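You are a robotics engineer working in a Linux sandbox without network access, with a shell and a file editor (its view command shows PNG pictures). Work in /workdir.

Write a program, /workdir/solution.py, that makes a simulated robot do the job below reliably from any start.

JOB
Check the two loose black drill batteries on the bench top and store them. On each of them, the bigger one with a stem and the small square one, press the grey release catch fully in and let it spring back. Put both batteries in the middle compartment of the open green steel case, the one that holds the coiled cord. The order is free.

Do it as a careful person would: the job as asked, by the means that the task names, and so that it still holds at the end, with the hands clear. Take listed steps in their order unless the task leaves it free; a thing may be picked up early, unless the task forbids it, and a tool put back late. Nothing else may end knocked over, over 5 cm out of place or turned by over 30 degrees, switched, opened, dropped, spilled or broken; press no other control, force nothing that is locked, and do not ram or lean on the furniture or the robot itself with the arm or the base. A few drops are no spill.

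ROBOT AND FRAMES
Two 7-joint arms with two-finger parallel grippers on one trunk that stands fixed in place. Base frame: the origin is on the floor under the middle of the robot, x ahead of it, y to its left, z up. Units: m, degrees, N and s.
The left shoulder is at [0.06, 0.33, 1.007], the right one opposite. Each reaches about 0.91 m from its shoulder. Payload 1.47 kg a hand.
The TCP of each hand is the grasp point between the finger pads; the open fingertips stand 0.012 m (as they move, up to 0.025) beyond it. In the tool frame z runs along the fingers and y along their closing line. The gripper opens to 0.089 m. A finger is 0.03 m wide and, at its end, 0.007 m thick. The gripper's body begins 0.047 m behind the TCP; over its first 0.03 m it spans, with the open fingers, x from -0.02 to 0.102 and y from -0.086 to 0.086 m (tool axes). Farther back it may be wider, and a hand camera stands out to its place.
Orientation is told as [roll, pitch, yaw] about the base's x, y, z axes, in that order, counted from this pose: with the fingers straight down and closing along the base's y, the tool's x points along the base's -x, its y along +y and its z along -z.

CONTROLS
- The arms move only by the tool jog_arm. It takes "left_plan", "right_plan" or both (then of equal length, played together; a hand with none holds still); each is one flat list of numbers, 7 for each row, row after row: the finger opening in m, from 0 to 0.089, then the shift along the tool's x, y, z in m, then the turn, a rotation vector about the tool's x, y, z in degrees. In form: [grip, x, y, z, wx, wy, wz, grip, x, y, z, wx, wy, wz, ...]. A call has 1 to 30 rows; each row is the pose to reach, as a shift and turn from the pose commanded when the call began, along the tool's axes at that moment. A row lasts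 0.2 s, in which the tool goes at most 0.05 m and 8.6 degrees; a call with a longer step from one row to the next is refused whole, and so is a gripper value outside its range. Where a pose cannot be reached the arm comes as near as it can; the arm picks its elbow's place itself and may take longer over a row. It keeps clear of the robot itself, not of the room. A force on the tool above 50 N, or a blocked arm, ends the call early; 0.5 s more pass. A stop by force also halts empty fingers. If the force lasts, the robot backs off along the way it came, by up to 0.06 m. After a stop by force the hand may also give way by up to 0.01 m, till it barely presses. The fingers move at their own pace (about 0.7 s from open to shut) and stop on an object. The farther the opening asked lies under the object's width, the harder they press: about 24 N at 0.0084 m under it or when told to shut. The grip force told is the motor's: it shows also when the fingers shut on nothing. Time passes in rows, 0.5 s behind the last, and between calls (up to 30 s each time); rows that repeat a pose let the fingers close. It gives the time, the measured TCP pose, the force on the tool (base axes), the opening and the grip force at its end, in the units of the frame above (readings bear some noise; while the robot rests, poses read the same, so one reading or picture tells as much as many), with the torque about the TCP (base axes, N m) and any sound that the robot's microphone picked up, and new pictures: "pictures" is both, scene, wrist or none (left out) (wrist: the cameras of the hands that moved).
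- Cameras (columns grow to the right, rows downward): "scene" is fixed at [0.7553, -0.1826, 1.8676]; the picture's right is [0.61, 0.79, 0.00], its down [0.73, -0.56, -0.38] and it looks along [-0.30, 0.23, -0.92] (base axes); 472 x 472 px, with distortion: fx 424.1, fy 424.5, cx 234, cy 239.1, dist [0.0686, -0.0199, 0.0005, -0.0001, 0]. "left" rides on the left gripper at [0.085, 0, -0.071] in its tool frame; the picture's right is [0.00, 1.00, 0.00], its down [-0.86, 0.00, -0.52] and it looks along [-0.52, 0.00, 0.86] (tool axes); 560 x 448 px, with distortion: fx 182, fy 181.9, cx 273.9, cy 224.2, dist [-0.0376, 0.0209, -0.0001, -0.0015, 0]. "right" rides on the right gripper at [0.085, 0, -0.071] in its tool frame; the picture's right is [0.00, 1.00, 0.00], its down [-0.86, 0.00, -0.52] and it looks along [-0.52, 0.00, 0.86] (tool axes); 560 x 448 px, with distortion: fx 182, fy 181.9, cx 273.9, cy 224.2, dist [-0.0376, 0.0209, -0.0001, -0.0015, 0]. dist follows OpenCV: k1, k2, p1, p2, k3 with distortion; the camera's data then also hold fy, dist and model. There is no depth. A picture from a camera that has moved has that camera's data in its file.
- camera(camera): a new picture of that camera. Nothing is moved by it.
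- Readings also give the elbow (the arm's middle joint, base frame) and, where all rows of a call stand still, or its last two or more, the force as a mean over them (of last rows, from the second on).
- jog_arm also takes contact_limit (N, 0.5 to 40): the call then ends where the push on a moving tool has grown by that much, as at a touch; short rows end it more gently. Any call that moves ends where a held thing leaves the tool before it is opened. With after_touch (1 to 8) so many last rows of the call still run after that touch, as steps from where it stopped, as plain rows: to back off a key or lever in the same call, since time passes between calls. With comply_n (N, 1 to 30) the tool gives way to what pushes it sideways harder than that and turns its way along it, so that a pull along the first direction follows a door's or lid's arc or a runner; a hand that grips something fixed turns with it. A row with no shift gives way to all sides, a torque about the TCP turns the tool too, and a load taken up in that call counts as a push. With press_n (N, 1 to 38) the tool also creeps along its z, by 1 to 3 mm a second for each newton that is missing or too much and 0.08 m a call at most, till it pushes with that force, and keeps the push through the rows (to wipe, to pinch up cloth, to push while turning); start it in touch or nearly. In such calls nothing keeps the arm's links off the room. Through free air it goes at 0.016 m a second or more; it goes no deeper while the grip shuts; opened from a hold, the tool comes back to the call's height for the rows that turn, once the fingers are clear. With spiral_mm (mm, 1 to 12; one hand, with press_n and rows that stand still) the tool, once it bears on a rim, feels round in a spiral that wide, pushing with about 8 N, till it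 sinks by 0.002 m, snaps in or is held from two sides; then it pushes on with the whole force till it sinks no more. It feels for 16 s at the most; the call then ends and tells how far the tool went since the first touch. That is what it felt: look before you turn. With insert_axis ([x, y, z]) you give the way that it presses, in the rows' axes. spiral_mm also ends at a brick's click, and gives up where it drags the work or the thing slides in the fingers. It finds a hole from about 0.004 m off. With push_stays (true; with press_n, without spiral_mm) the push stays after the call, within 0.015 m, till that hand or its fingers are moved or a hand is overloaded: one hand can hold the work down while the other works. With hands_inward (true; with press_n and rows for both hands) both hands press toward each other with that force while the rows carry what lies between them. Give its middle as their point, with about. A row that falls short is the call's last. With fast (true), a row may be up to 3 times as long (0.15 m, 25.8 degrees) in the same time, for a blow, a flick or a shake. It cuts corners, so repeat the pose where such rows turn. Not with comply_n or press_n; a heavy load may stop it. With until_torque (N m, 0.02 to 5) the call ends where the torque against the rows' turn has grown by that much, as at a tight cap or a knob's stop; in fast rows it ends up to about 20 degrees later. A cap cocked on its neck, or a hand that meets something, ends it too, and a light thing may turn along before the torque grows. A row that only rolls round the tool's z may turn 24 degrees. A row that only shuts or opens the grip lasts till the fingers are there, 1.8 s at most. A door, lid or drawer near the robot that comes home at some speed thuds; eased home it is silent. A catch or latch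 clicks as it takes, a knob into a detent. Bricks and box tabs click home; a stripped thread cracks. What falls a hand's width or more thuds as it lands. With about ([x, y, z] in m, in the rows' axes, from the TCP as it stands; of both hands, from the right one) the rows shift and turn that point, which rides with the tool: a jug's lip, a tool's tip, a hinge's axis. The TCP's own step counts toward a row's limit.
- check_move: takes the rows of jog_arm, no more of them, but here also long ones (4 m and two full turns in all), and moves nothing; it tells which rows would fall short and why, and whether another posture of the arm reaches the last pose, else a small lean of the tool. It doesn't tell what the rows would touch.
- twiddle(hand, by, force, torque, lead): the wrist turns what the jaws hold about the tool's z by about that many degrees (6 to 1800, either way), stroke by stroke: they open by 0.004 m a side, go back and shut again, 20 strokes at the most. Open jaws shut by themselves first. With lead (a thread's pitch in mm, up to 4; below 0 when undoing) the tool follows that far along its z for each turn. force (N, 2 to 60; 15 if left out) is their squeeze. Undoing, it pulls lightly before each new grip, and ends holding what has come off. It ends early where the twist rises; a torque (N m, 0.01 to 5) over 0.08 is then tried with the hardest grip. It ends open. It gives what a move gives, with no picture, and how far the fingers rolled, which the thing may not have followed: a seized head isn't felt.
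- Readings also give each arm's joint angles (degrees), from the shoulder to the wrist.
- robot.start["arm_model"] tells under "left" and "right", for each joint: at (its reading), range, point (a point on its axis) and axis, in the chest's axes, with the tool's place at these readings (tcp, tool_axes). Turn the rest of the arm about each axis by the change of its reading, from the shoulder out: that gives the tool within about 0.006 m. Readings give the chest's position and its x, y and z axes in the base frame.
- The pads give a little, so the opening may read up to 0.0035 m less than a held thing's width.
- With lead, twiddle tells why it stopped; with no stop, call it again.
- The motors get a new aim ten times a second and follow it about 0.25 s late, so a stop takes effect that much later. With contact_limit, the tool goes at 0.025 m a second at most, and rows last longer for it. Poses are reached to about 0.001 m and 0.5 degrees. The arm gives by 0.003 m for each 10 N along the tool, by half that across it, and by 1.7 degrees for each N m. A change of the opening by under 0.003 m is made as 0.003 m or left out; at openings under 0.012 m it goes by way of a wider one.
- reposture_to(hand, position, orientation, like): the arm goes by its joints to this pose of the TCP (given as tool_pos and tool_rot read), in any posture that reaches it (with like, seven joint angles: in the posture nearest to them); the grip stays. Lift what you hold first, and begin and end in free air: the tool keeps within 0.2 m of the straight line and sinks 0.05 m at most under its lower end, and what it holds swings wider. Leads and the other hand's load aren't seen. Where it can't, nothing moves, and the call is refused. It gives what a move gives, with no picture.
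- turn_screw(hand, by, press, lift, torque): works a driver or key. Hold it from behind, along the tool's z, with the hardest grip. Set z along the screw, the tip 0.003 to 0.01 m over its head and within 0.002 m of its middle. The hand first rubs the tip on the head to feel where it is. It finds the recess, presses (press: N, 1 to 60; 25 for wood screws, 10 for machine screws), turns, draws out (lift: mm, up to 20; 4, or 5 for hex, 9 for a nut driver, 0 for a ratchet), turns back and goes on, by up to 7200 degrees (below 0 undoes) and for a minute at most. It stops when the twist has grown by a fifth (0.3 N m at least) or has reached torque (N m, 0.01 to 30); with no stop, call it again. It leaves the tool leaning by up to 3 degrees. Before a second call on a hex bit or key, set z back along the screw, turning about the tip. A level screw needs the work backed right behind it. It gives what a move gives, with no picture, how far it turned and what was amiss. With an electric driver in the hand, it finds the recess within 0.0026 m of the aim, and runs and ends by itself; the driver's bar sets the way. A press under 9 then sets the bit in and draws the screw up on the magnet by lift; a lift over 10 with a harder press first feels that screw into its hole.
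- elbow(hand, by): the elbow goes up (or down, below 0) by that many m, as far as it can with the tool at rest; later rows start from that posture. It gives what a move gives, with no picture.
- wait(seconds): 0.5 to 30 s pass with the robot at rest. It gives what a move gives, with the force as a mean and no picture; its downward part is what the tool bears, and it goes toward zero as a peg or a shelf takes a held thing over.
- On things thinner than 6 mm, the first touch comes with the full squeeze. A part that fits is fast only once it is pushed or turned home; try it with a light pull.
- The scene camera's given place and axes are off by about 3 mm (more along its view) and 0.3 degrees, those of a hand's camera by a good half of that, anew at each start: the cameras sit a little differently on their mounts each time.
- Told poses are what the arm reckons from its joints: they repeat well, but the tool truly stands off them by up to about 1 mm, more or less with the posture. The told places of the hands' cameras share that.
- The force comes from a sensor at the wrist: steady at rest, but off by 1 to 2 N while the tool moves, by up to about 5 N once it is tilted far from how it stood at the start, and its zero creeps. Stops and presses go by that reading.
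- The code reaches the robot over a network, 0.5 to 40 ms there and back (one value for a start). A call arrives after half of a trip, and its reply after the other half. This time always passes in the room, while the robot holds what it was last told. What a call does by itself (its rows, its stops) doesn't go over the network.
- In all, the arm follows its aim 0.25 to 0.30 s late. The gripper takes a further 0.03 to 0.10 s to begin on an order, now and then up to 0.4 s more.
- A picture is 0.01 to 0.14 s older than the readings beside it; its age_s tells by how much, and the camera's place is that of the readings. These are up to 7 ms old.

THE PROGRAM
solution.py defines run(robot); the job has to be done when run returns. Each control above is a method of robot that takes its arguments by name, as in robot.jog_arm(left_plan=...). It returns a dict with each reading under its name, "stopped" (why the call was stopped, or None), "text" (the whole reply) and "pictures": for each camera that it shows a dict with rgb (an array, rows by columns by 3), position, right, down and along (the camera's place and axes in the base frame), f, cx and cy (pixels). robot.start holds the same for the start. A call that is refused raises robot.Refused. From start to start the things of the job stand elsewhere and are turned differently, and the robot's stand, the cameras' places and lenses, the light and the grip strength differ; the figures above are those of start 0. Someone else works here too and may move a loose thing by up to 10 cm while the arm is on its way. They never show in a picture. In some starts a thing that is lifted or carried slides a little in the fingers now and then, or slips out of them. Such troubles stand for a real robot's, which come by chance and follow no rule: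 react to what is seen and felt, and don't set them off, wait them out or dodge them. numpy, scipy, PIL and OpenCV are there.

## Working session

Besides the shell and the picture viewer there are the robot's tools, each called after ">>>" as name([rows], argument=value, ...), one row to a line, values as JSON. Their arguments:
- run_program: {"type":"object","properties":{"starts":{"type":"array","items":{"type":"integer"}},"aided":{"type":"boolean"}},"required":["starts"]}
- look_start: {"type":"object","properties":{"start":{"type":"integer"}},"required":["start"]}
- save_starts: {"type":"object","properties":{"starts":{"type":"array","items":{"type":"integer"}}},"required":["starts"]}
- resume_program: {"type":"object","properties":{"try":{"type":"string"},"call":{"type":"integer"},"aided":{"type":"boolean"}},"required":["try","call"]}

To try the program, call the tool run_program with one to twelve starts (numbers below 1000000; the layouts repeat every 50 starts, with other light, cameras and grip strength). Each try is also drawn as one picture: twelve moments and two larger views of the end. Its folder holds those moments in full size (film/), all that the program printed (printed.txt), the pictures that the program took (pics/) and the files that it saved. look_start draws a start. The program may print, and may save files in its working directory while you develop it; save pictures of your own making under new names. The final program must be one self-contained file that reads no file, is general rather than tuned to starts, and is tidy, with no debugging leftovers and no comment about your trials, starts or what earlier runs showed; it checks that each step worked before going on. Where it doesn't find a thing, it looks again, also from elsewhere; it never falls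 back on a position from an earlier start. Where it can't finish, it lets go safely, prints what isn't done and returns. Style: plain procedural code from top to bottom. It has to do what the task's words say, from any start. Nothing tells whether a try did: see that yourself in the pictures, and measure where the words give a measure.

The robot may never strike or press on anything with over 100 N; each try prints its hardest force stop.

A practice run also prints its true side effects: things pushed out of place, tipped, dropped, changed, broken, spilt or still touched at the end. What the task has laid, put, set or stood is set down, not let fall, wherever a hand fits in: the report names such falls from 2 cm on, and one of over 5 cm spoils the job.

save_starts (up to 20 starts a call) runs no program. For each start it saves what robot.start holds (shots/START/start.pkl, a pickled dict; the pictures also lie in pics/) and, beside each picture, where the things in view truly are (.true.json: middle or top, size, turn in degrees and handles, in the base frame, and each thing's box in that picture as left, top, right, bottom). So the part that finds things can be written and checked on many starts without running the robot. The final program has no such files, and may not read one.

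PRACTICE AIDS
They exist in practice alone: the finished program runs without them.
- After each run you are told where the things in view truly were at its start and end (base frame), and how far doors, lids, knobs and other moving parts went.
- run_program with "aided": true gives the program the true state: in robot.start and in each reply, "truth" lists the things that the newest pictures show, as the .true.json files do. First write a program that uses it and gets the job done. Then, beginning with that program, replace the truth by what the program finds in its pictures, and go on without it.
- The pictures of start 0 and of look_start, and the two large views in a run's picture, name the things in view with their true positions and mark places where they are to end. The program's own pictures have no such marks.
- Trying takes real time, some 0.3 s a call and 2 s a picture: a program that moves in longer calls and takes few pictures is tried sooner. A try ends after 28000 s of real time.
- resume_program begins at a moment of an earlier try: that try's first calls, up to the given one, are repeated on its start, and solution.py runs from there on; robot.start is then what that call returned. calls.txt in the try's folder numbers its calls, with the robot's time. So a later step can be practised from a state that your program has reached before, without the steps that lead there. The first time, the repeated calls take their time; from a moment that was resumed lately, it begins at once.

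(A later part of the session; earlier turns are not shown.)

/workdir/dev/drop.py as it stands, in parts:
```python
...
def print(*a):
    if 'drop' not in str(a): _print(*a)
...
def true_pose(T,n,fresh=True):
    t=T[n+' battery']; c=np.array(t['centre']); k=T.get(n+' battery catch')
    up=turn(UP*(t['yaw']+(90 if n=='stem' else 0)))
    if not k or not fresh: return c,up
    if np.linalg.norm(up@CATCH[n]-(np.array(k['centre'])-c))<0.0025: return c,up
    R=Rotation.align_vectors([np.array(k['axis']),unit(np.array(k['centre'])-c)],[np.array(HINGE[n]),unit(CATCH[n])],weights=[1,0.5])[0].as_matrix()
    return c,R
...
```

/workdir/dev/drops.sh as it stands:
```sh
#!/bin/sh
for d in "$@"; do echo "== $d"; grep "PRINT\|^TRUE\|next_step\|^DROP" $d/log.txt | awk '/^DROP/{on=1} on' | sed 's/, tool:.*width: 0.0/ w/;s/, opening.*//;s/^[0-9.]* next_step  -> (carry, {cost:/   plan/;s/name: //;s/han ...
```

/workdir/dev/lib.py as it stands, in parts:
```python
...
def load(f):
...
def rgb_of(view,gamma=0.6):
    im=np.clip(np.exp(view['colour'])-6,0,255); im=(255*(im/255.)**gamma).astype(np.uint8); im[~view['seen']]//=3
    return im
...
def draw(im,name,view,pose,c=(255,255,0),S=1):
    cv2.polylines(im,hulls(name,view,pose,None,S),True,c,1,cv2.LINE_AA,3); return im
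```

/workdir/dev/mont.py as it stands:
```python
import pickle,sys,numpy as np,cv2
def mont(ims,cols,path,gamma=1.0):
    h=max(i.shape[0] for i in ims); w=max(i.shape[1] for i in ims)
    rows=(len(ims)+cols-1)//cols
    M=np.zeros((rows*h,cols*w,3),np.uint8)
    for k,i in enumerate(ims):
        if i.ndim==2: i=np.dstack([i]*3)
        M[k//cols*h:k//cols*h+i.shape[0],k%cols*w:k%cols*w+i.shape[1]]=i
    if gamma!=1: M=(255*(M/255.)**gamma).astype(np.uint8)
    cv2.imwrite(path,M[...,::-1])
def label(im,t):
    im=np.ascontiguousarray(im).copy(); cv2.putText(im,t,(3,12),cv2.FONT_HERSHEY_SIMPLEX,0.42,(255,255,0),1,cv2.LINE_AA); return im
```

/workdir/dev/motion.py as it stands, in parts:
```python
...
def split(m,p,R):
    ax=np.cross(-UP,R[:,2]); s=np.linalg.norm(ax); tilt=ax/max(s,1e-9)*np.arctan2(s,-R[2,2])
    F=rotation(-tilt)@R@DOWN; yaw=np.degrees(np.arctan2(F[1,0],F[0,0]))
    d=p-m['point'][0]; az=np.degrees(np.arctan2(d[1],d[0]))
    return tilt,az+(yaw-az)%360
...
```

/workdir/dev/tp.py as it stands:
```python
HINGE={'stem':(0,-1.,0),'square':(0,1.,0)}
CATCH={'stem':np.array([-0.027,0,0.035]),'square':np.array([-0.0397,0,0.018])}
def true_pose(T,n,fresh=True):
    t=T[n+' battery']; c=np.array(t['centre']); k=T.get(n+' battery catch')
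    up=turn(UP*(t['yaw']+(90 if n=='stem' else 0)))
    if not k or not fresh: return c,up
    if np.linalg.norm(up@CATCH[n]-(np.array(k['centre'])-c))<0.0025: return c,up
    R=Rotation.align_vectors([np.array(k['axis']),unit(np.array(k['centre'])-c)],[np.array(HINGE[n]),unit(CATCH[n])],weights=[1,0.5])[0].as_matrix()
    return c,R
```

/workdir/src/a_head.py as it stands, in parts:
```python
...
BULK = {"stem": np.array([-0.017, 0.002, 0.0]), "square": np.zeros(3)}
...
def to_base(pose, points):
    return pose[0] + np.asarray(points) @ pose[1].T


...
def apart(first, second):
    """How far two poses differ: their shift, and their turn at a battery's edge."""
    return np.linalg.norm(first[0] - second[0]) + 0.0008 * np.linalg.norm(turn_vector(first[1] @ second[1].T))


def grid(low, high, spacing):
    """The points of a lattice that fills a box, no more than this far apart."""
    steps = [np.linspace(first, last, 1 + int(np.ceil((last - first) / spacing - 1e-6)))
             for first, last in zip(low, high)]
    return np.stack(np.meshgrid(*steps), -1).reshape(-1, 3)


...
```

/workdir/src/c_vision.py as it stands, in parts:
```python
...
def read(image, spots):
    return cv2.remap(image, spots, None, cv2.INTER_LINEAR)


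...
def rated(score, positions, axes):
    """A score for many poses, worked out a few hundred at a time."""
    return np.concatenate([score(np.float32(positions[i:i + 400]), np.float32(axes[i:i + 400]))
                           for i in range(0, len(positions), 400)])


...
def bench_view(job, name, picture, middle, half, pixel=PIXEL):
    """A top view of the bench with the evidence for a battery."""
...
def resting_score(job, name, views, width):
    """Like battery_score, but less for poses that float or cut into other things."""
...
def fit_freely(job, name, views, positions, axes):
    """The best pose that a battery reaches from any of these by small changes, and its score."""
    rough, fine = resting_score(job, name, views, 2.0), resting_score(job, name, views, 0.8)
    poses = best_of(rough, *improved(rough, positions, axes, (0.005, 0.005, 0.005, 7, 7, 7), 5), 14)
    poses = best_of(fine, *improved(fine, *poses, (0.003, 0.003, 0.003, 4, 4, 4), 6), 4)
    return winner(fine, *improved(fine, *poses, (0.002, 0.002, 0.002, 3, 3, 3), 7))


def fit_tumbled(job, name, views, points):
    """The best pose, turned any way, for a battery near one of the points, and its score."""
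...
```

>>> run_program(starts=[20,21,22,23], aided=true)

```text
start 20: the program ran to its end; ended at 644 s after 327 calls; force stops 0; side effects: none; picture: runs/013_start20/film.png
truly, at the start (base frame, m): stem battery catch middle [0.73, -0.16, 0.921], turned to -0.0 degrees (shut 0.0, open 7.0); stem battery middle [0.757, -0.16, 0.886], turned -90.0 degrees; steel case middle bay top [0.617, 0.205, 0.854], turned -90.0 degrees; square battery catch middle [0.66, -0.115, 0.891], turned to -0.0 degrees (shut 0.0, open 7.0); square battery middle [0.621, -0.112, 0.873], turned 175.0 degrees; steel drill case latch middle [0.504, 0.05, 0.902], turned to 172.0 degrees (shut 0.0, open 172.0); steel case handle middle [0.479, 0.197, 0.897], turned to 28.2 degrees (shut 0.0, open 85.0); steel drill case latch middle [0.504, 0.35, 0.902], turned to 172.0 degrees (shut 0.0, open 172.0); box charger cord middle [0.615, 0.225, 0.871]
truly, at the end (base frame, m): stem battery catch middle [0.615, 0.155, 0.909], turned to -0.0 degrees (shut 0.0, open 7.0); stem battery middle [0.58, 0.182, 0.909], turned -19.0 degrees; steel case middle bay top [0.617, 0.205, 0.854], turned -90.0 degrees; square battery catch middle [0.572, 0.009, 0.882], turned to -0.0 degrees (shut 0.0, open 7.0); square battery middle [0.592, 0.048, 0.882], turned 88.0 degrees; steel drill case latch middle [0.504, 0.35, 0.902], turned to 172.0 degrees (shut 0.0, open 172.0)
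truly, parts that move: stem battery catch turns from 0 (shut) to 7 (open) degrees: -0 at the start, -0 to 7 on the way, -0 at the end; square battery catch turns from 0 (shut) to 7 (open) degrees: -0 at the start, -0 to 7 on the way, -0 at the end; steel drill case latch turns from 0 (shut) to 172 (open) degrees: 172 at the start, 172 to 172 on the way, 172 at the end; steel case handle turns from 0 (shut) to 85 (open) degrees: 28.2 at the start, 28.2 to 28.7 on the way, 28.7 at the end; steel drill case latch turns from 0 (shut) to 172 (open) degrees: 172 at the start, 172 to 172 on the way, 172 at the end; steel drill case latch turns from 0 (shut) to 172 (open) degrees: 172 at the start, 172 to 172 on the way, 172 at the end; old cordless drill chuck turns from 0 (shut) to 360 (open) degrees: 0.4 at the start, 0.4 to 0.4 on the way, 0.4 at the end; old cordless drill trigger slides from 0 (shut) to 8 (open) mm: -0 at the start, -0 to -0 on the way, -0 at the end
Setback: no way to go on was found
Setback: no way to go on was found
Setback: no way to go on was found
Setback: no way to go on was found
Setback: no way to go on was found
Setback: no way to go on was found
Setback: no way to go on was found
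Setback: no way to go on was found
Setback: no way to go on was found
Setback: no way to go on was found
the square battery wasn't seen in the middle compartment

start 21: the program ran to its end; ended at 577 s after 314 calls; force stops 0; side effects: none; picture: runs/013_start21/film.png
truly, at the start (base frame, m): stem battery catch middle [0.73, -0.16, 0.921], turned to -0.0 degrees (shut 0.0, open 7.0); stem battery middle [0.757, -0.16, 0.886], turned -90.0 degrees; steel case middle bay top [0.617, 0.205, 0.854], turned -90.0 degrees; square battery catch middle [0.544, -0.083, 0.891], turned to -0.0 degrees (shut 0.0, open 7.0); square battery middle [0.557, -0.12, 0.873], turned -70.0 degrees; steel case handle middle [0.479, 0.197, 0.897], turned to 28.2 degrees (shut 0.0, open 85.0); steel drill case latch middle [0.504, 0.05, 0.902], turned to 172.0 degrees (shut 0.0, open 172.0); steel drill case latch middle [0.504, 0.35, 0.902], turned to 172.0 degrees (shut 0.0, open 172.0)
truly, at the end (base frame, m): stem battery catch middle [0.615, 0.168, 0.91], turned to -0.0 degrees (shut 0.0, open 7.0); stem battery middle [0.579, 0.194, 0.915], turned 101.0 degrees; steel case middle bay top [0.617, 0.205, 0.854], turned -90.0 degrees; square battery catch middle [0.639, 0.265, 0.94], turned to -0.0 degrees (shut 0.0, open 7.0); square battery middle [0.642, 0.244, 0.903], turned -42.0 degrees; steel drill case latch middle [0.504, 0.35, 0.902], turned to 172.0 degrees (shut 0.0, open 172.0)
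truly, parts that move: stem battery catch turns from 0 (shut) to 7 (open) degrees: -0 at the start, -0 to 7 on the way, -0 at the end; square battery catch turns from 0 (shut) to 7 (open) degrees: -0 at the start, -0 to 7 on the way, -0 at the end; steel case handle turns from 0 (shut) to 85 (open) degrees: 28.2 at the start, 28.2 to 29.1 on the way, 29.1 at the end; steel drill case latch turns from 0 (shut) to 172 (open) degrees: 172 at the start, 172 to 172 on the way, 172 at the end; steel drill case latch turns from 0 (shut) to 172 (open) degrees: 172 at the start, 172 to 172 on the way, 172 at the end; steel drill case latch turns from 0 (shut) to 172 (open) degrees: 172 at the start, 172 to 172 on the way, 172 at the end; old cordless drill chuck turns from 0 (shut) to 360 (open) degrees: 0.4 at the start, 0.4 to 0.6 on the way, 0.6 at the end; old cordless drill trigger slides from 0 (shut) to 8 (open) mm: -0 at the start, -0 to -0 on the way, -0 at the end
Setback: the fingers didn't get round the square battery
Both catches are pressed and both batteries are stored.

start 22: the program ran to its end; ended at 662 s after 352 calls; force stops 0; side effects: none; picture: runs/013_start22/film.png
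truly, at the start (base frame, m): stem battery catch middle [0.58, -0.16, 0.921], turned to -0.0 degrees (shut 0.0, open 7.0); stem battery middle [0.607, -0.16, 0.886], turned -90.0 degrees; steel case middle bay top [0.467, 0.205, 0.854], turned -90.0 degrees; square battery catch middle [0.425, -0.255, 0.891], turned to -0.0 degrees (shut 0.0, open 7.0); square battery middle [0.463, -0.267, 0.873], turned -17.0 degrees; steel drill case latch middle [0.354, 0.05, 0.902], turned to 172.0 degrees (shut 0.0, open 172.0); steel case handle middle [0.329, 0.197, 0.897], turned to 28.2 degrees (shut 0.0, open 85.0); old cordless drill trigger middle [0.563, 0.104, 0.883], slid to -0.0 (shut 0.0, open 0.008); old cordless drill middle [0.556, 0.105, 0.883], turned 90.0 degrees; box charger cord middle [0.465, 0.225, 0.871]; box charger plug middle [0.546, 0.155, 0.871], turned -174.0 degrees; steel drill case middle [0.506, 0.2, 0.896], turned -90.0 degrees; steel drill case lid middle [0.734, 0.2, 1.06], turned to 121.0 degrees (shut 0.0, open 121.0); steel drill case latch middle [0.354, 0.35, 0.902], turned to 172.0 degrees (shut 0.0, open 172.0); old cordless drill direction switch middle [0.64, 0.13, 0.882], slid to 0.0 (shut 0.0, open 0.012); old cordless drill chuck middle [0.608, 0.212, 0.882], turned to 0.4 degrees (shut 0.0, open 360.0)
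truly, at the end (base frame, m): stem battery catch middle [0.647, -0.08, 0.906], turned to -0.0 degrees (shut 0.0, open 7.0); stem battery middle [0.668, -0.046, 0.886], turned 177.0 degrees; steel case middle bay top [0.467, 0.205, 0.854], turned -90.0 degrees; square battery catch middle [0.44, -0.208, 0.891], turned to -0.0 degrees (shut 0.0, open 7.0); square battery middle [0.478, -0.198, 0.873], turned 14.0 degrees; steel drill case latch middle [0.354, 0.35, 0.902], turned to 172.0 degrees (shut 0.0, open 172.0); box charger middle [0.488, 0.342, 0.903], turned -90.0 degrees; compact drill middle [0.561, 0.523, 0.905], turned 90.0 degrees; moulded drill case middle [0.521, 0.714, 0.877], turned -90.0 degrees; steel case handle middle [0.329, 0.197, 0.897], turned to 28.2 degrees (shut 0.0, open 85.0)
truly, parts that move: stem battery catch turns from 0 (shut) to 7 (open) degrees: -0 at the start, -0 to 7 on the way, -0 at the end; square battery catch turns from 0 (shut) to 7 (open) degrees: -0 at the start, -0 to 7 on the way, -0 at the end; steel drill case latch turns from 0 (shut) to 172 (open) degrees: 172 at the start, 172 to 172 on the way, 172 at the end; steel case handle turns from 0 (shut) to 85 (open) degrees: 28.2 at the start, 28.2 to 28.2 on the way, 28.2 at the end; old cordless drill trigger slides from 0 (shut) to 8 (open) mm: -0 at the start, -0 to -0 on the way, -0 at the end; steel drill case lid turns from 0 (shut) to 121 (open) degrees: 121 at the start, 121 to 121 on the way, 121 at the end; steel drill case latch turns from 0 (shut) to 172 (open) degrees: 172 at the start, 172 to 172 on the way, 172 at the end; old cordless drill direction switch slides from 0 (shut) to 12 (open) mm: 0 at the start, 0 to 0 on the way, 0 at the end
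Setback: the fingertips missed the stem battery's catch
Setback: the stem battery isn't where it was
the stem battery wasn't seen in the middle compartment; the square battery

start 23: the program ran to its end; ended at 1194 s after 572 calls; force stops 0; side effects: old drill battery on the floor; picture: runs/013_start23/film.png
truly, at the start (base frame, m): stem battery catch middle [0.73, -0.16, 0.921], turned to -0.0 degrees (shut 0.0, open 7.0); stem battery middle [0.757, -0.16, 0.886], turned -90.0 degrees; steel case middle bay top [0.617, 0.205, 0.854], turned -90.0 degrees; square battery catch middle [0.576, -0.245, 0.891], turned to -0.0 degrees (shut 0.0, open 7.0); square battery middle [0.586, -0.207, 0.873], turned 76.0 degrees; steel drill case latch middle [0.504, 0.05, 0.902], turned to 172.0 degrees (shut 0.0, open 172.0); steel case handle middle [0.479, 0.197, 0.897], turned to 28.2 degrees (shut 0.0, open 85.0); steel drill case latch middle [0.504, 0.35, 0.902], turned to 172.0 degrees (shut 0.0, open 172.0); box charger cord middle [0.615, 0.225, 0.871]; steel drill case middle [0.656, 0.2, 0.896], turned -90.0 degrees; box charger plug middle [0.696, 0.155, 0.871], turned -174.0 degrees; box charger middle [0.638, 0.342, 0.903], turned -90.0 degrees
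truly, at the end (base frame, m): stem battery catch middle [0.637, 0.189, 0.936], turned to -0.0 degrees (shut 0.0, open 7.0); stem battery middle [0.619, 0.176, 0.898], turned 7.0 degrees; steel case middle bay top [0.617, 0.205, 0.854], turned -90.0 degrees; square battery middle [0.377, -0.258, 0.023], turned 165.0 degrees; steel drill case latch middle [0.504, 0.35, 0.902], turned to 172.0 degrees (shut 0.0, open 172.0)
truly, parts that move: stem battery catch turns from 0 (shut) to 7 (open) degrees: -0 at the start, -0 to 7 on the way, -0 at the end; square battery catch turns from 0 (shut) to 7 (open) degrees: -0 at the start, -0 to 7 on the way, -0 at the end; steel drill case latch turns from 0 (shut) to 172 (open) degrees: 172 at the start, 172 to 172 on the way, 172 at the end; steel case handle turns from 0 (shut) to 85 (open) degrees: 28.2 at the start, 28.2 to 28.2 on the way, 28.2 at the end; steel drill case latch turns from 0 (shut) to 172 (open) degrees: 172 at the start, 172 to 172 on the way, 172 at the end; steel drill case latch turns from 0 (shut) to 172 (open) degrees: 172 at the start, 172 to 172 on the way, 172 at the end; old cordless drill chuck turns from 0 (shut) to 360 (open) degrees: 0.4 at the start, 0.4 to 0.4 on the way, 0.4 at the end; old cordless drill trigger slides from 0 (shut) to 8 (open) mm: -0 at the start, -0 to -0 on the way, -0 at the end
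Setback: no way to go on was found
Setback: no way to go on was found
Setback: no way to go on was found
Setback: no way to go on was found
Setback: no way to go on was found
Setback: no way to go on was found
Setback: no way to go on was found
Setback: no way to go on was found
Setback: the right arm fell short
Setback: no way to go on was found
Setback: no way to go on was found
Setback: no way to go on was found
Setback: the right arm fell short
the stem battery wasn't seen in the middle compartment; the square battery
```

```bash
cd /workdir && dev/drops.sh runs/013_start2[0-3] | awk '!(/None, None/) && !(/no way/)' | uniq | cut -c1-150 | head -90; echo; grep -v "refine_case\|search_case\|set_grip" runs/013_start22/log.txt | cut -c1-200 | sed 's/ up \[0.0, 0.0, -\?1.0\]//g' | sed -n '14,48p'
```

```text
== runs/013_start20
DROP stem -0.071
TRUE  stem [0.001, -0.036, 0.043] [-0.7, 0.6, 0.3] err 7mm 12deg square [0.003, -0.318, 0.019] [0.0, 0.0, 1.0] err 2mm 1deg
   plan 2.9773, stem, left w710
DROP stem -0.042
TRUE  stem [-0.042, -0.031, 0.041] [-0.7, 0.7, -0.1] err 1mm 2deg square [0.003, -0.318, 0.019] [0.0, 0.0, 1.0] err 2mm 0deg
   plan 1.2243, stem, left w710
DROP stem -0.032
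TRUE  stem [-0.018, -0.051, 0.056] [0.1, 1.0, 0.1] err 5mm 8deg square [0.003, -0.318, 0.019] [0.0, 0.0, 1.0] err 2mm 1deg
   plan 0.7846, stem, left w710
TRUE  stem [-0.037, -0.024, 0.055] [0.0, 1.0, 0.0] err 6mm 9deg square [0.003, -0.318, 0.019] [0.0, 0.0, 1.0] err 2mm 1deg
   plan 2.0532, square, left w560
DROP square -0.15
TRUE  stem [-0.037, -0.024, 0.055] [0.0, 1.0, 0.0] err 5mm 9deg square [-0.025, -0.158, 0.028] [0.0, -1.0, 0.0] err 3mm 177deg
TRUE  stem [-0.037, -0.024, 0.055] [0.0, 1.0, 0.0] err 5mm 9deg square [-0.025, -0.158, 0.028] [0.0, -1.0, 0.0] err 2mm 180deg
TRUE  stem [-0.037, -0.024, 0.055] [0.0, 1.0, 0.0] err 5mm 8deg square [-0.025, -0.158, 0.028] [0.0, -1.0, 0.0] err 2mm 179deg
TRUE  stem [-0.037, -0.024, 0.055] [0.0, 1.0, 0.0] err 4mm 8deg square [-0.025, -0.158, 0.028] [0.0, -1.0, 0.0] err 2mm 178deg
TRUE  stem [-0.037, -0.024, 0.055] [0.0, 1.0, 0.0] err 5mm 8deg square [-0.025, -0.158, 0.028] [0.0, -1.0, 0.0] err 2mm 177deg
TRUE  stem [-0.037, -0.024, 0.055] [0.0, 1.0, 0.0] err 2mm 4deg square [-0.025, -0.158, 0.028] [0.0, -1.0, 0.0] err 2mm 178deg
TRUE  stem [-0.037, -0.024, 0.055] [0.0, 1.0, 0.0] err 1mm 3deg square [-0.025, -0.158, 0.028] [0.0, -1.0, 0.0] err 3mm 177deg
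TRUE  stem [-0.037, -0.024, 0.055] [0.0, 1.0, 0.0] err 2mm 3deg square [-0.025, -0.158, 0.028] [0.0, -1.0, 0.0] err 3mm 177deg
TRUE  stem [-0.037, -0.024, 0.055] [0.0, 1.0, 0.0] err 4mm 9deg square [-0.025, -0.158, 0.028] [0.0, -1.0, 0.0] err 3mm 178deg
TRUE  stem [-0.037, -0.024, 0.055] [0.0, 1.0, 0.0] err 5mm 9deg square [-0.025, -0.158, 0.028] [0.0, -1.0, 0.0] err 2mm 177deg
TRUE  stem [-0.037, -0.024, 0.055] [0.0, 1.0, 0.0] err 4mm 8deg square [-0.025, -0.158, 0.028] [0.0, -1.0, 0.0] err 3mm 177deg
PRINT the square battery wasn't seen in the middle compartment
== runs/013_start21
DROP stem -0.091
TRUE  stem [-0.046, -0.1, 0.083] [0.2, -0.4, 0.9] err 3mm 2deg square [-0.061, -0.326, 0.019] [0.0, 0.0, 1.0] err 2mm 1deg
   plan 3.4218, stem, left w500
DROP stem -0.092
TRUE  stem [-0.001, -0.021, 0.042] [-0.7, 0.7, 0.2] err 3mm 1deg square [-0.061, -0.326, 0.019] [0.0, 0.0, 1.0] err 2mm 1deg
   plan 1.5060, stem, left w710
DROP stem -0.02
TRUE  stem [-0.027, -0.037, 0.044] [-0.7, 0.6, 0.4] err 3mm 1deg square [-0.061, -0.326, 0.019] [0.0, 0.0, 1.0] err 2mm 1deg
   plan 5.5594, stem, right w710
TRUE  stem [-0.038, -0.011, 0.061] [0.2, 1.0, 0] err 2mm 2deg square [-0.061, -0.326, 0.019] [0.0, 0.0, 1.0] err 2mm 0deg
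   plan 2.8000, square, left w560
DROP square -0.248
TRUE  stem [-0.038, -0.011, 0.061] [0.2, 1.0, 0] err 2mm 2deg square [-0.015, -0.26, 0.019] [0.0, 0.0, 1.0] err 1mm 0deg
   plan 2.8000, square, left w560
DROP square -0.179
TRUE  stem [-0.038, -0.011, 0.061] [0.2, 1.0, 0] err 2mm 4deg square [-0.052, -0.155, 0.028] [0.0, 1.0, 0] err 3mm 3deg
   plan 8.6438, square, left w460
DROP square -0.116
TRUE  stem [-0.038, -0.011, 0.061] [0.2, 1.0, 0] err 2mm 4deg square [-0.057, -0.166, 0.04] [-1.0, 0.0, 0] err 3mm 3deg
   plan 10.2910, square, left w560
PRINT Setback: the fingers didn't get round the square battery
TRUE  stem [-0.038, -0.011, 0.061] [0.2, 1.0, 0] err 2mm 3deg square [-0.056, -0.166, 0.04] [-1.0, 0.0, 0] err 2mm 3deg
   plan 13.0348, square, left w560
TRUE  stem [-0.038, -0.011, 0.061] [0.2, 1.0, 0] err 3mm 2deg square [0.025, 0.039, 0.049] [-1.0, -0.1, -0.1] err 2mm 3deg
PRINT Both catches are pressed and both batteries are stored.
== runs/013_start22
DROP stem -0.223
TRUE  stem [0.202, -0.249, 0.032] [-0.7, 0.7, 0.0] err 36mm 179deg square [-0.004, -0.47, 0.019] [0.0, 0.0, 1.0] err 1mm 0deg
   plan 3.2566, stem, right w360
   plan 3.2566, stem, left w360
   plan 3.1221, stem, left w320
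   plan 3.2566, stem, right w360
   plan 3.2566, stem, left w360
   plan 3.1221, stem, left w320
   plan 2.1221, stem, right w320
PRINT Setback: the stem battery isn't where it was
TRUE  stem [0.202, -0.249, 0.032] [-0.7, 0.7, 0.0] err 2mm 2deg square [-0.004, -0.47, 0.019] [0.0, 0.0, 1.0] err 4mm 2deg
   plan 1.7827, square, left w560
DROP square -0.23
TRUE  stem [0.202, -0.249, 0.032] [-0.7, 0.7, 0.0] err 36mm 178deg square [0.012, -0.401, 0.019] [0.0, 0.0, 1.0] err 1mm 1deg
   plan 3.4777, stem, right w360
   plan 2.6073, stem, left w320
   plan 3.4777, stem, right w360
   plan 3.4777, stem, left w360
   plan 3.4777, stem, right w360
   plan 3.4777, stem, left w360
   plan 3.4777, stem, right w360
   plan 3.4777, stem, left w360
   plan 3.4777, stem, right w360
   plan 3.4777, stem, left w360
   plan 3.4777, stem, right w360
   plan 5.1826, stem, left w360
   plan 3.4777, stem, right w360
   plan 3.4996, stem, left w360
   plan 3.4777, stem, right w360
   plan 3.4777, stem, left w360
   plan 3.4777, stem, right w360
   plan 3.5164, stem, left w360
   plan 3.4277, stem, left w320
   plan 3.3573, stem, left w320
   plan 3.4777, stem, right w360
PRINT the stem battery wasn't seen in the middle compartment; the square battery wasn't seen in the middle compartment
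== runs/013_start23
DROP stem -0.061

49.4 move right {'touch': 3} -> False [0.4604, -0.2635, 0.9168] [0.1, 0.1, -107.4] F[0.0, -0.1, -0.2] T[0.01, -0.01, 0.01] w0.0888 0.0 
52.4 move right {'touch': 3} -> False [0.4608, -0.2635, 0.8912] [0.1, 0.1, -107.8] F[0.1, 0.0, -0.2] T[-0.01, 0.02, 0.01] w0.0888 0.1 
59.3 next_step  -> (poke_catch, {cost: 0.0000, name: stem, hand: right, tool: [[0.5778, -0.1589, 0.9504] yaw 90.5]})  (0.0s)
   fit_level stem 1 ([[0.6056, -0.1575, 0.886] yaw 0.1], 0.9281)
   fit_level stem 1 ([[0.6054, -0.1578, 0.886] yaw 0.2], 0.9434)
64.8 approach  -> True  (0.7s)
69.5 move right {'touch': 3} -> False [0.5763, -0.1584, 0.9582] [0.3, -0.2, -90.0] F[-0.2, 0.0, 0.2] T[-0.01, -0.02, 0.02] w0.0 22.2 
73.3 move right {'touch': 2} -> False [0.5764, -0.1577, 0.9424] [-0.4, 0.1, -89.5] F[0.0, -0.2, 0.0] T[0.02, -0.01, 0.01] w0.0 21.8 
PRINT Setback: the fingertips missed the stem battery's catch
   fit_level stem 3 ([[0.6387, -0.0811, 0.886] yaw -0.8], 0.9005)
   fit_level stem 3 ([[0.5998, -0.077, 0.886] yaw 173.0], 0.4112)
103.7 find_on_bench stem  -> ([[0.6387, -0.0811, 0.886] yaw -0.8], 0.9005)  (3.8s)
   fit_level square 3 ([[0.4616, -0.266, 0.873] yaw -16.3], 1.1085)
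   fit_level square 3 ([[0.4615, -0.266, 0.873] yaw 164.2], 0.8926)
114.9 find_on_bench square  -> ([[0.4616, -0.266, 0.873] yaw -16.3], 1.1085)  (2.7s)
STOCK {'stem': ([0.172, -0.284, 0.032], [0.0, 0.0, 1.0]), 'square': ([-0.004, -0.469, 0.019], [0.0, 0.0, 1.0])} set() {'right': np.float64(2.4), 'left': np.float64(-0.5)} pic 35
TRUE  stem [0.173, -0.285, 0.032] [0.0, 0.0, 1.0] err 1mm 0deg square [-0.004, -0.47, 0.019] [0.0, 0.0, 1.0] err 1mm 2deg
114.9 next_step  -> (poke_catch, {cost: 0.0000, name: stem, hand: right, tool: [[0.6097, -0.0807, 0.9504] yaw 89.2]})  (0.0s)
   fit_level stem 1 ([[0.6379, -0.0812, 0.886] yaw -1.6], 0.8981)
   fit_level stem 1 ([[0.6373, -0.079, 0.886] yaw -0.4], 0.9272)
   fit_level stem 1 ([[0.6369, -0.0806, 0.886] yaw 0.5], 0.8693)
122.2 approach  -> True  (1.0s)
127.2 move right {'touch': 3} -> False [0.6079, -0.0805, 0.9583] [-0.1, 0.1, -89.5] F[0.1, -0.1, 0.0] T[0.01, 0.01, 0.02] w0.0 21.7 
130.0 move right {'touch': 2} -> True [0.6079, -0.0806, 0.9506] [0.0, 0.1, -89.5] F[0.0, -0.2, 0.8] T[0.02, 0.0, 0.01] w0.0 20.8 
131.2 nudge right  -> None [0.6078, -0.0806, 0.9503] [0.0, 0.1, -89.5] F[-1.8, -0.5, 4.7] T[0.0, 0.04, 0.01] w0.0 21.0 
132.3 nudge right  -> None [0.608, -0.0806, 0.9485] [0.1, 0.2, -89.5] F[-3.0, -0.9, 7.0] T[0.0, 0.07, 0.01] w0.0 21.0 
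133.5 nudge right  -> None [0.6077, -0.0807, 0.947] [0.1, 0.2, -89.5] F[-3.8, -1.0, 9.4] T[-0.05, 0.09, 0.01] w0.0 21.3 
134.7 nudge right  -> None [0.6077, -0.0807, 0.9469] [0.2, 0.2, -89.5] F[-5.0, -1.3, 12.9] T[-0.05, 0.12, 0.0] w0.0 21.1 
135.9 nudge right  -> None [0.6078, -0.0807, 0.9468] [0.3, 0.2, -89.5] F[-7.0, -1.6, 17.4] T[-0.09, 0.15, 0.0] w0.0 21.1 
137.1 nudge right  -> None [0.608, -0.0806, 0.9468] [0.4, 0.2, -89.5] F[-8.5, -1.8, 22.0] T[-0.13, 0.2, -0.01] w0.0 21.3 
138.3 nudge right  -> None [0.6082, -0.0806, 0.9543] [0.0, 0.1, -89.5] F[-0.1, 0.0, -0.2] T[-0.01, -0.02, 0.02] w0.0 22.1 
139.9 move right {'touch': 2} -> True [0.6074, -0.0807, 0.9504] [0.0, 0.1, -89.5] F[0.2, -0.2, 0.4] T[0.02, -0.01, 0.03] w0.0 21.1 
142.5 next_step  -> (carry, {cost: 2.4622, name: stem, hand: right, tool: [[0.6146, -0.1028, 0.909] yaw -89.5], width: 0.0500, opening: 0.0720, place: [[0.4291, 0.191, 0.896] yaw 8
   fit_level stem 1 ([[0.6388, -0.0821, 0.886] yaw 0.7], 0.9880)
   fit_level stem 1 ([[0.6388, -0.0818, 0.886] yaw 0.6], 1.0519)
```

```bash
cd /workdir && dev/drops.sh runs/013_start23 | awk '!(/None, None/) && !(/no way/)' | uniq | cut -c1-150 | head -16; grep -B12 -A3 "DROP square" runs/013_start23/log.txt | grep -v "fit_level\|refine\|set_grip" | cut -c1-260 | sed 's/ up \[0.0, 0.0, -\?1.0\]//g'; grep "fell short" runs/013_start23/log.txt | head -3 | cut -c1-100; grep -A22 "DROP stem" runs/013_start22/log.txt | cut -c1-220 | tail -19
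```

```text
== runs/013_start23
DROP stem -0.061
TRUE  stem [0.003, -0.032, 0.044] [-0.7, 0.5, 0.6] err 5mm 5deg square [-0.034, -0.414, 0.019] [0.0, 0.0, 1.0] err 3mm 5deg
TRUE  stem [0.003, -0.032, 0.044] [-0.7, 0.5, 0.6] err 3mm 2deg square [-0.034, -0.414, 0.019] [0.0, 0.0, 1.0] err 2mm 1deg
TRUE  stem [0.003, -0.032, 0.044] [-0.7, 0.5, 0.6] err 7mm 8deg square [-0.034, -0.414, 0.019] [0.0, 0.0, 1.0] err 3mm 5deg
TRUE  stem [0.003, -0.032, 0.044] [-0.7, 0.5, 0.6] err 3mm 2deg square [-0.034, -0.414, 0.019] [0.0, 0.0, 1.0] err 3mm 4deg
TRUE  stem [0.003, -0.032, 0.044] [-0.7, 0.5, 0.6] err 4mm 177deg square [-0.034, -0.414, 0.019] [0.0, 0.0, 1.0] err 3mm 5deg
   plan 14.0863, square, left w560
DROP square -0.228
TRUE  stem [0.003, -0.032, 0.044] [-0.7, 0.5, 0.6] err 5mm 4deg square [-0.241, -0.465, -0.831] [0.0, 0.0, -1.0] LOST
TRUE  stem [0.003, -0.032, 0.044] [-0.7, 0.5, 0.6] err 3mm 2deg square [-0.241, -0.465, -0.831] [0.0, 0.0, -1.0] LOST
TRUE  stem [0.003, -0.032, 0.044] [-0.7, 0.5, 0.6] err 3mm 180deg square [-0.241, -0.465, -0.831] [0.0, 0.0, -1.0] LOST
PRINT Setback: the right arm fell short
TRUE  stem [0.003, -0.032, 0.044] [-0.7, 0.5, 0.6] err 3mm 2deg square [-0.241, -0.465, -0.831] [0.0, 0.0, -1.0] LOST
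TRUE  stem [0.003, -0.032, 0.044] [-0.7, 0.5, 0.6] err 3mm 3deg square [-0.241, -0.465, -0.831] [0.0, 0.0, -1.0] LOST
PRINT Setback: the right arm fell short
455.8 fit_tumbled square  -> ([[0.5855, -0.2045, 0.8748] yaw 76.9 up [0.02, -0.08, 1.0]], 1.2395)  (3.0s)
455.8 find_on_bench square  -> ([[0.5855, -0.2045, 0.8748] yaw 76.9 up [0.02, -0.08, 1.0]], 1.2395)  (5.5s)
STOCK {'stem': ([0.003, -0.029, 0.046], [-0.7, -0.5, -0.5]), 'square': ([-0.032, -0.412, 0.021], [0.0, -0.1, 1.0])} set() {'right': np.float64(2.4), 'left': np.float64(0.1)} pic 76
TRUE  stem [0.003, -0.032, 0.044] [-0.7, 0.5, 0.6] err 4mm 177deg square [-0.034, -0.414, 0.019] [0.0, 0.0, 1.0] err 3mm 5deg
455.8 next_step  -> (carry, {cost: 14.0863, name: square, hand: left, tool: [[0.5813, -0.2035, 0.8917] yaw -103.2 up [-0.0, -0.22, -0.98]], width: 0.0560, opening: 0.0780, place: [[0.5633, 0.2435, 0.883] yaw -89.7]})  (40.6s)
497.1 approach  -> True  (0.5s)
501.7 move left {'touch': 5} -> False [0.5814, -0.204, 0.8918] [-12.4, -0.3, 77.0] F[0.7, -0.3, 0.8] T[0.04, 0.13, 0.0] w0.0781 0.1 
DROP square -0.228
524.9 fit_tumbled stem  -> ([[0.6186, 0.1803, 0.8997] yaw 126.2 up [-0.65, 0.48, 0.59]], 0.6763)  (8.2s)
find_on_bench RAISED RuntimeError('the right arm fell short') | time: 914.6 left_tool_pos: [0.2908, 
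PRINT Setback: the right arm fell short
find_on_bench RAISED RuntimeError('the right arm fell short') | time: 1189.6 left_tool_pos: [0.2884,
176.4 find_in_case stem  -> ([[0.5202, 0.3819, 0.9759] yaw 142.5 up [-0.21, -0.09, 0.97]], 0.0198)  (10.3s)
   fit_level stem 3 ([[0.6556, -0.0344, 0.886] yaw 179.4 up [0.0, 0.0, 1.0]], 0.3809)
   fit_level stem 3 ([[0.6615, -0.056, 0.886] yaw -71.7 up [0.0, 0.0, 1.0]], 0.3549)
200.8 fit_tumbled stem  -> ([[0.6477, -0.0429, 0.915] yaw 174.9 up [0.89, 0.45, -0.0]], 0.7098)  (6.5s)
200.8 find_on_bench stem  -> ([[0.6477, -0.0429, 0.915] yaw 174.9 up [0.89, 0.45, -0.0]], 0.7098)  (10.5s)
200.8 fit_tumbled square  -> ([[0.5369, 0.3641, 0.9752] yaw 54.5 up [0.32, 0.91, 0.27]], 0.0691)  (5.2s)
200.8 find_in_case square  -> ([[0.5369, 0.3641, 0.9752] yaw 54.5 up [0.32, 0.91, 0.27]], 0.0691)  (5.8s)
   fit_level square 3 ([[0.4617, -0.2658, 0.873] yaw -18.2 up [0.0, 0.0, 1.0]], 1.1037)
   fit_level square 3 ([[0.4613, -0.2655, 0.873] yaw 161.5 up [0.0, 0.0, 1.0]], 0.8867)
224.7 fit_tumbled square  -> ([[0.462, -0.2657, 0.8703] yaw -18.4 up [0.0, 0.04, 1.0]], 1.1807)  (3.8s)
224.7 find_on_bench square  -> ([[0.4617, -0.2658, 0.873] yaw -18.2 up [0.0, 0.0, 1.0]], 1.1037)  (6.5s)
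STOCK {'stem': ([0.181, -0.246, 0.061], [0.9, 0.4, -0.0]), 'square': ([-0.004, -0.469, 0.019], [0.0, 0.0, 1.0])} set() {'right': np.float64(2.4), 'left': np.float64(-0.5)} pic 54
TRUE  stem [0.202, -0.249, 0.032] [-0.7, 0.7, 0.0] err 36mm 179deg square [-0.004, -0.47, 0.019] [0.0, 0.0, 1.0] err 1mm 0deg
224.7 next_step  -> (carry, {cost: 3.2566, name: stem, hand: right, tool: [[0.6448, -0.0426, 0.9544] yaw 85.2 up [0.0, 0.45, -0.89]], width: 0.0360, opening: 0.0580, place: [[0.4211, 0.191, 0.9075] yaw 0.0 up [1.0, 0.0, 
   fit_level stem 1 ([[0.6518, -0.0422, 0.915] yaw 166.7 up [0.89, 0.45, -0.0]], 0.8028)
234.0 approach  -> False  (0.4s)
234.0 next_step  -> (carry, {cost: 3.2566, name: stem, hand: left, tool: [[0.649, -0.0415, 0.9544] yaw -102.9 up [0.0, -0.45, -0.89]], width: 0.0360, opening: 0.0580, place: [[0.4211, 0.191, 0.9075] yaw 0.0 up [1.0, 0.0,
   fit_level stem 1 ([[0.6488, -0.0494, 0.915] yaw -178.9 up [0.89, 0.45, -0.0]], 0.9606)
243.4 approach  -> False  (0.4s)
```

View /workdir/runs/013_start23/film.png

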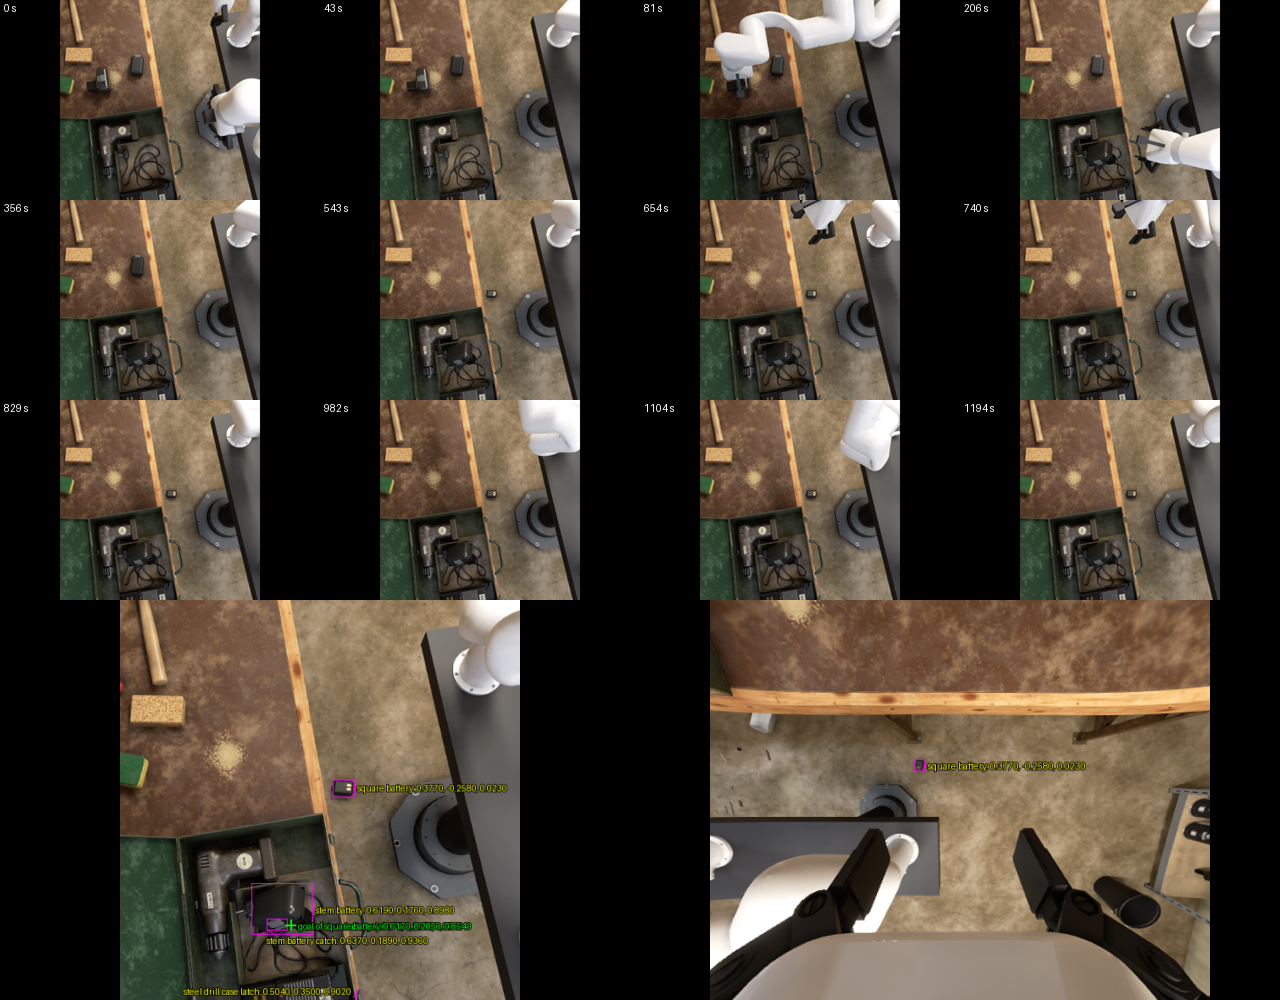

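```bash
cd /workdir && python3 - <<'E'
import re,glob,ast
n=c=0
for f in sorted(glob.glob('runs/01[012]_start*/log.txt')):
    L=open(f).read().replace('np.float64','').split('\n'); plan=None; stock=None; wait=None
    for l in L:
        if 'next_step  -> (carry' in l: plan=re.search(r'name: (\w+), hand: (\w+)',l).groups()
        if 'deliver' in l and 'reach' not in l: c+=1
        if l.startswith('PRINT') and 'left the' in l: wait=(plan,re.findall(r'row (\d+)',l),stock[plan[0]][0][:2])
        if l.startswith('STOCK'):
            stock=ast.literal_eval(l[6:l.index('}')+1])
            if wait: print(f[5:16],*wait,'->',stock.get(wait[0][0])); wait=None; n+=1
print(n,c)
E
```

```text
010_start6/ ('square', 'left') ['8'] [-0.031, -0.309] -> ([-0.027, -0.285, 0.019], [0.0, 0.0, 1.0])
010_start6/ ('square', 'left') ['4'] [-0.027, -0.285] -> ([-0.025, -0.283, 0.019], [0.0, 0.0, 1.0])
011_start12 ('stem', 'right') ['12'] [0.142, -0.367] -> ([0.038, -0.305, 0.032], [0.0, 0.0, 1.0])
011_start12 ('square', 'right') ['4'] [-0.044, -0.56] -> ([-0.044, -0.561, 0.019], [0.0, 0.0, 1.0])
011_start12 ('square', 'right') ['17'] [-0.044, -0.561] -> ([-0.015, -0.428, 0.019], [0.0, 0.0, 1.0])
011_start7/ ('stem', 'right') ['5'] [0.135, -0.363] -> ([0.135, -0.363, 0.032], [0.0, 0.0, 1.0])
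011_start7/ ('square', 'right') ['5'] [-0.032, -0.433] -> ([0.043, -0.491, 0.019], [0.0, 0.0, 1.0])
012_start12 ('stem', 'right') ['10'] [0.101, -0.313] -> ([0.068, -0.294, 0.032], [0.0, 0.0, 1.0])
012_start12 ('square', 'left') ['12'] [-0.042, -0.56] -> ([-0.011, -0.443, 0.019], [0.0, 0.0, 1.0])
012_start12 ('square', 'left') ['11'] [-0.011, -0.443] -> ([-0.002, -0.406, 0.019], [0.0, 0.0, 1.0])
012_start12 ('square', 'left') ['17'] [-0.002, -0.406] -> ([0.031, -0.327, 0.019], [0.0, 0.0, 1.0])
012_start13 ('stem', 'right') ['19'] [0.143, -0.365] -> ([-0.033, -0.144, 0.06], [-0.8, -0.6, 0.0])
012_start13 ('square', 'right') ['6'] [0.071, -0.514] -> ([0.073, -0.505, 0.019], [0.0, 0.0, 1.0])
012_start13 ('square', 'left') ['8'] [0.073, -0.505] -> ([0.073, -0.488, 0.019], [0.0, 0.0, 1.0])
012_start15 ('stem', 'right') ['9'] [0.142, -0.362] -> ([0.088, -0.335, 0.032], [0.0, 0.0, 1.0])
012_start16 ('stem', 'right') ['10'] [0.138, -0.366] -> ([0.064, -0.321, 0.032], [0.0, 0.0, 1.0])
012_start18 ('square', 'left') ['12'] [-0.07, -0.366] -> ([0.03, -0.318, 0.019], [0.0, 0.0, 1.0])
012_start18 ('square', 'left') ['4'] [0.03, -0.318] -> ([0.032, -0.313, 0.019], [0.0, 0.0, 1.0])
012_start18 ('square', 'left') ['5'] [0.032, -0.313] -> ([0.018, -0.304, 0.019], [0.0, 0.0, 1.0])
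012_start18 ('square', 'left') ['5'] [0.018, -0.304] -> ([0.068, -0.322, 0.019], [0.0, 0.0, 1.0])
012_start19 ('square', 'left') ['5'] [-0.043, -0.326] -> ([-0.042, -0.326, 0.019], [0.0, 0.0, 1.0])
21 66
```

```bash
cd /workdir && cat > dev/t22.py <<'E'
exec(open('dev/lib.py').read())
L=pickle.load(open('runs/013_start22/log.pkl','rb'))
I=[i for i,e in enumerate(L) if e['by'][-2]=='<listcomp>' and 'find_on_bench' in e['by']] or [i for i,e in enumerate(L) if 'find_on_bench' in e['by']]
G=[I[k:k+3] for k in range(0,len(I),3)]
ims=[]
for g in G[4:9:2]:
    T=L[g[-1]]['truth']; t=true_pose(T,'stem'); job=dict(case=L[g[0]]['pic']['case'],poses={})
    mid=to_base(t,BULK['stem']); views=[bench_view(job,'stem',L[i]['pic'],mid,0.11) for i in g]
    sc=resting_score(job,'stem',views,0.8)
    ft=fit_freely(job,'stem',views,t[0][None],t[1][None])
    fb=fit_tumbled(job,'stem',views,mid+grid((-0.06,-0.06,-0.012),(0.06,0.06,0.03),0.006))
    print(g,'true',rated(sc,t[0][None],t[1][None]).round(2),'from true',round(ft[1],2),round(apart(ft[0],t),3),'search',round(fb[1],2),round(apart(fb[0],t),3))
    if not ims:
        ims=[draw(draw(cv2.resize(rgb_of(v),None,fx=1.5,fy=1.5),'stem',v,t,(0,255,0),1.5),'stem',v,fb[0],(255,255,0),1.5) for v in views]+[cv2.resize(np.uint8(127+127*v['evidence']),None,fx=1.5,fy=1.5) for v in views]
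mont(ims,3,'/tmp/v.png')
E
python3 dev/t22.py
```

```text
[46, 47, 48] true [0.72] from true 0.82 0.004 search 0.82 0.004
[69, 70, 71] true [0.7] from true 0.81 0.003 search 0.81 0.003
[85, 86, 87] true [0.74] from true 0.82 0.004 search 0.82 0.003
```

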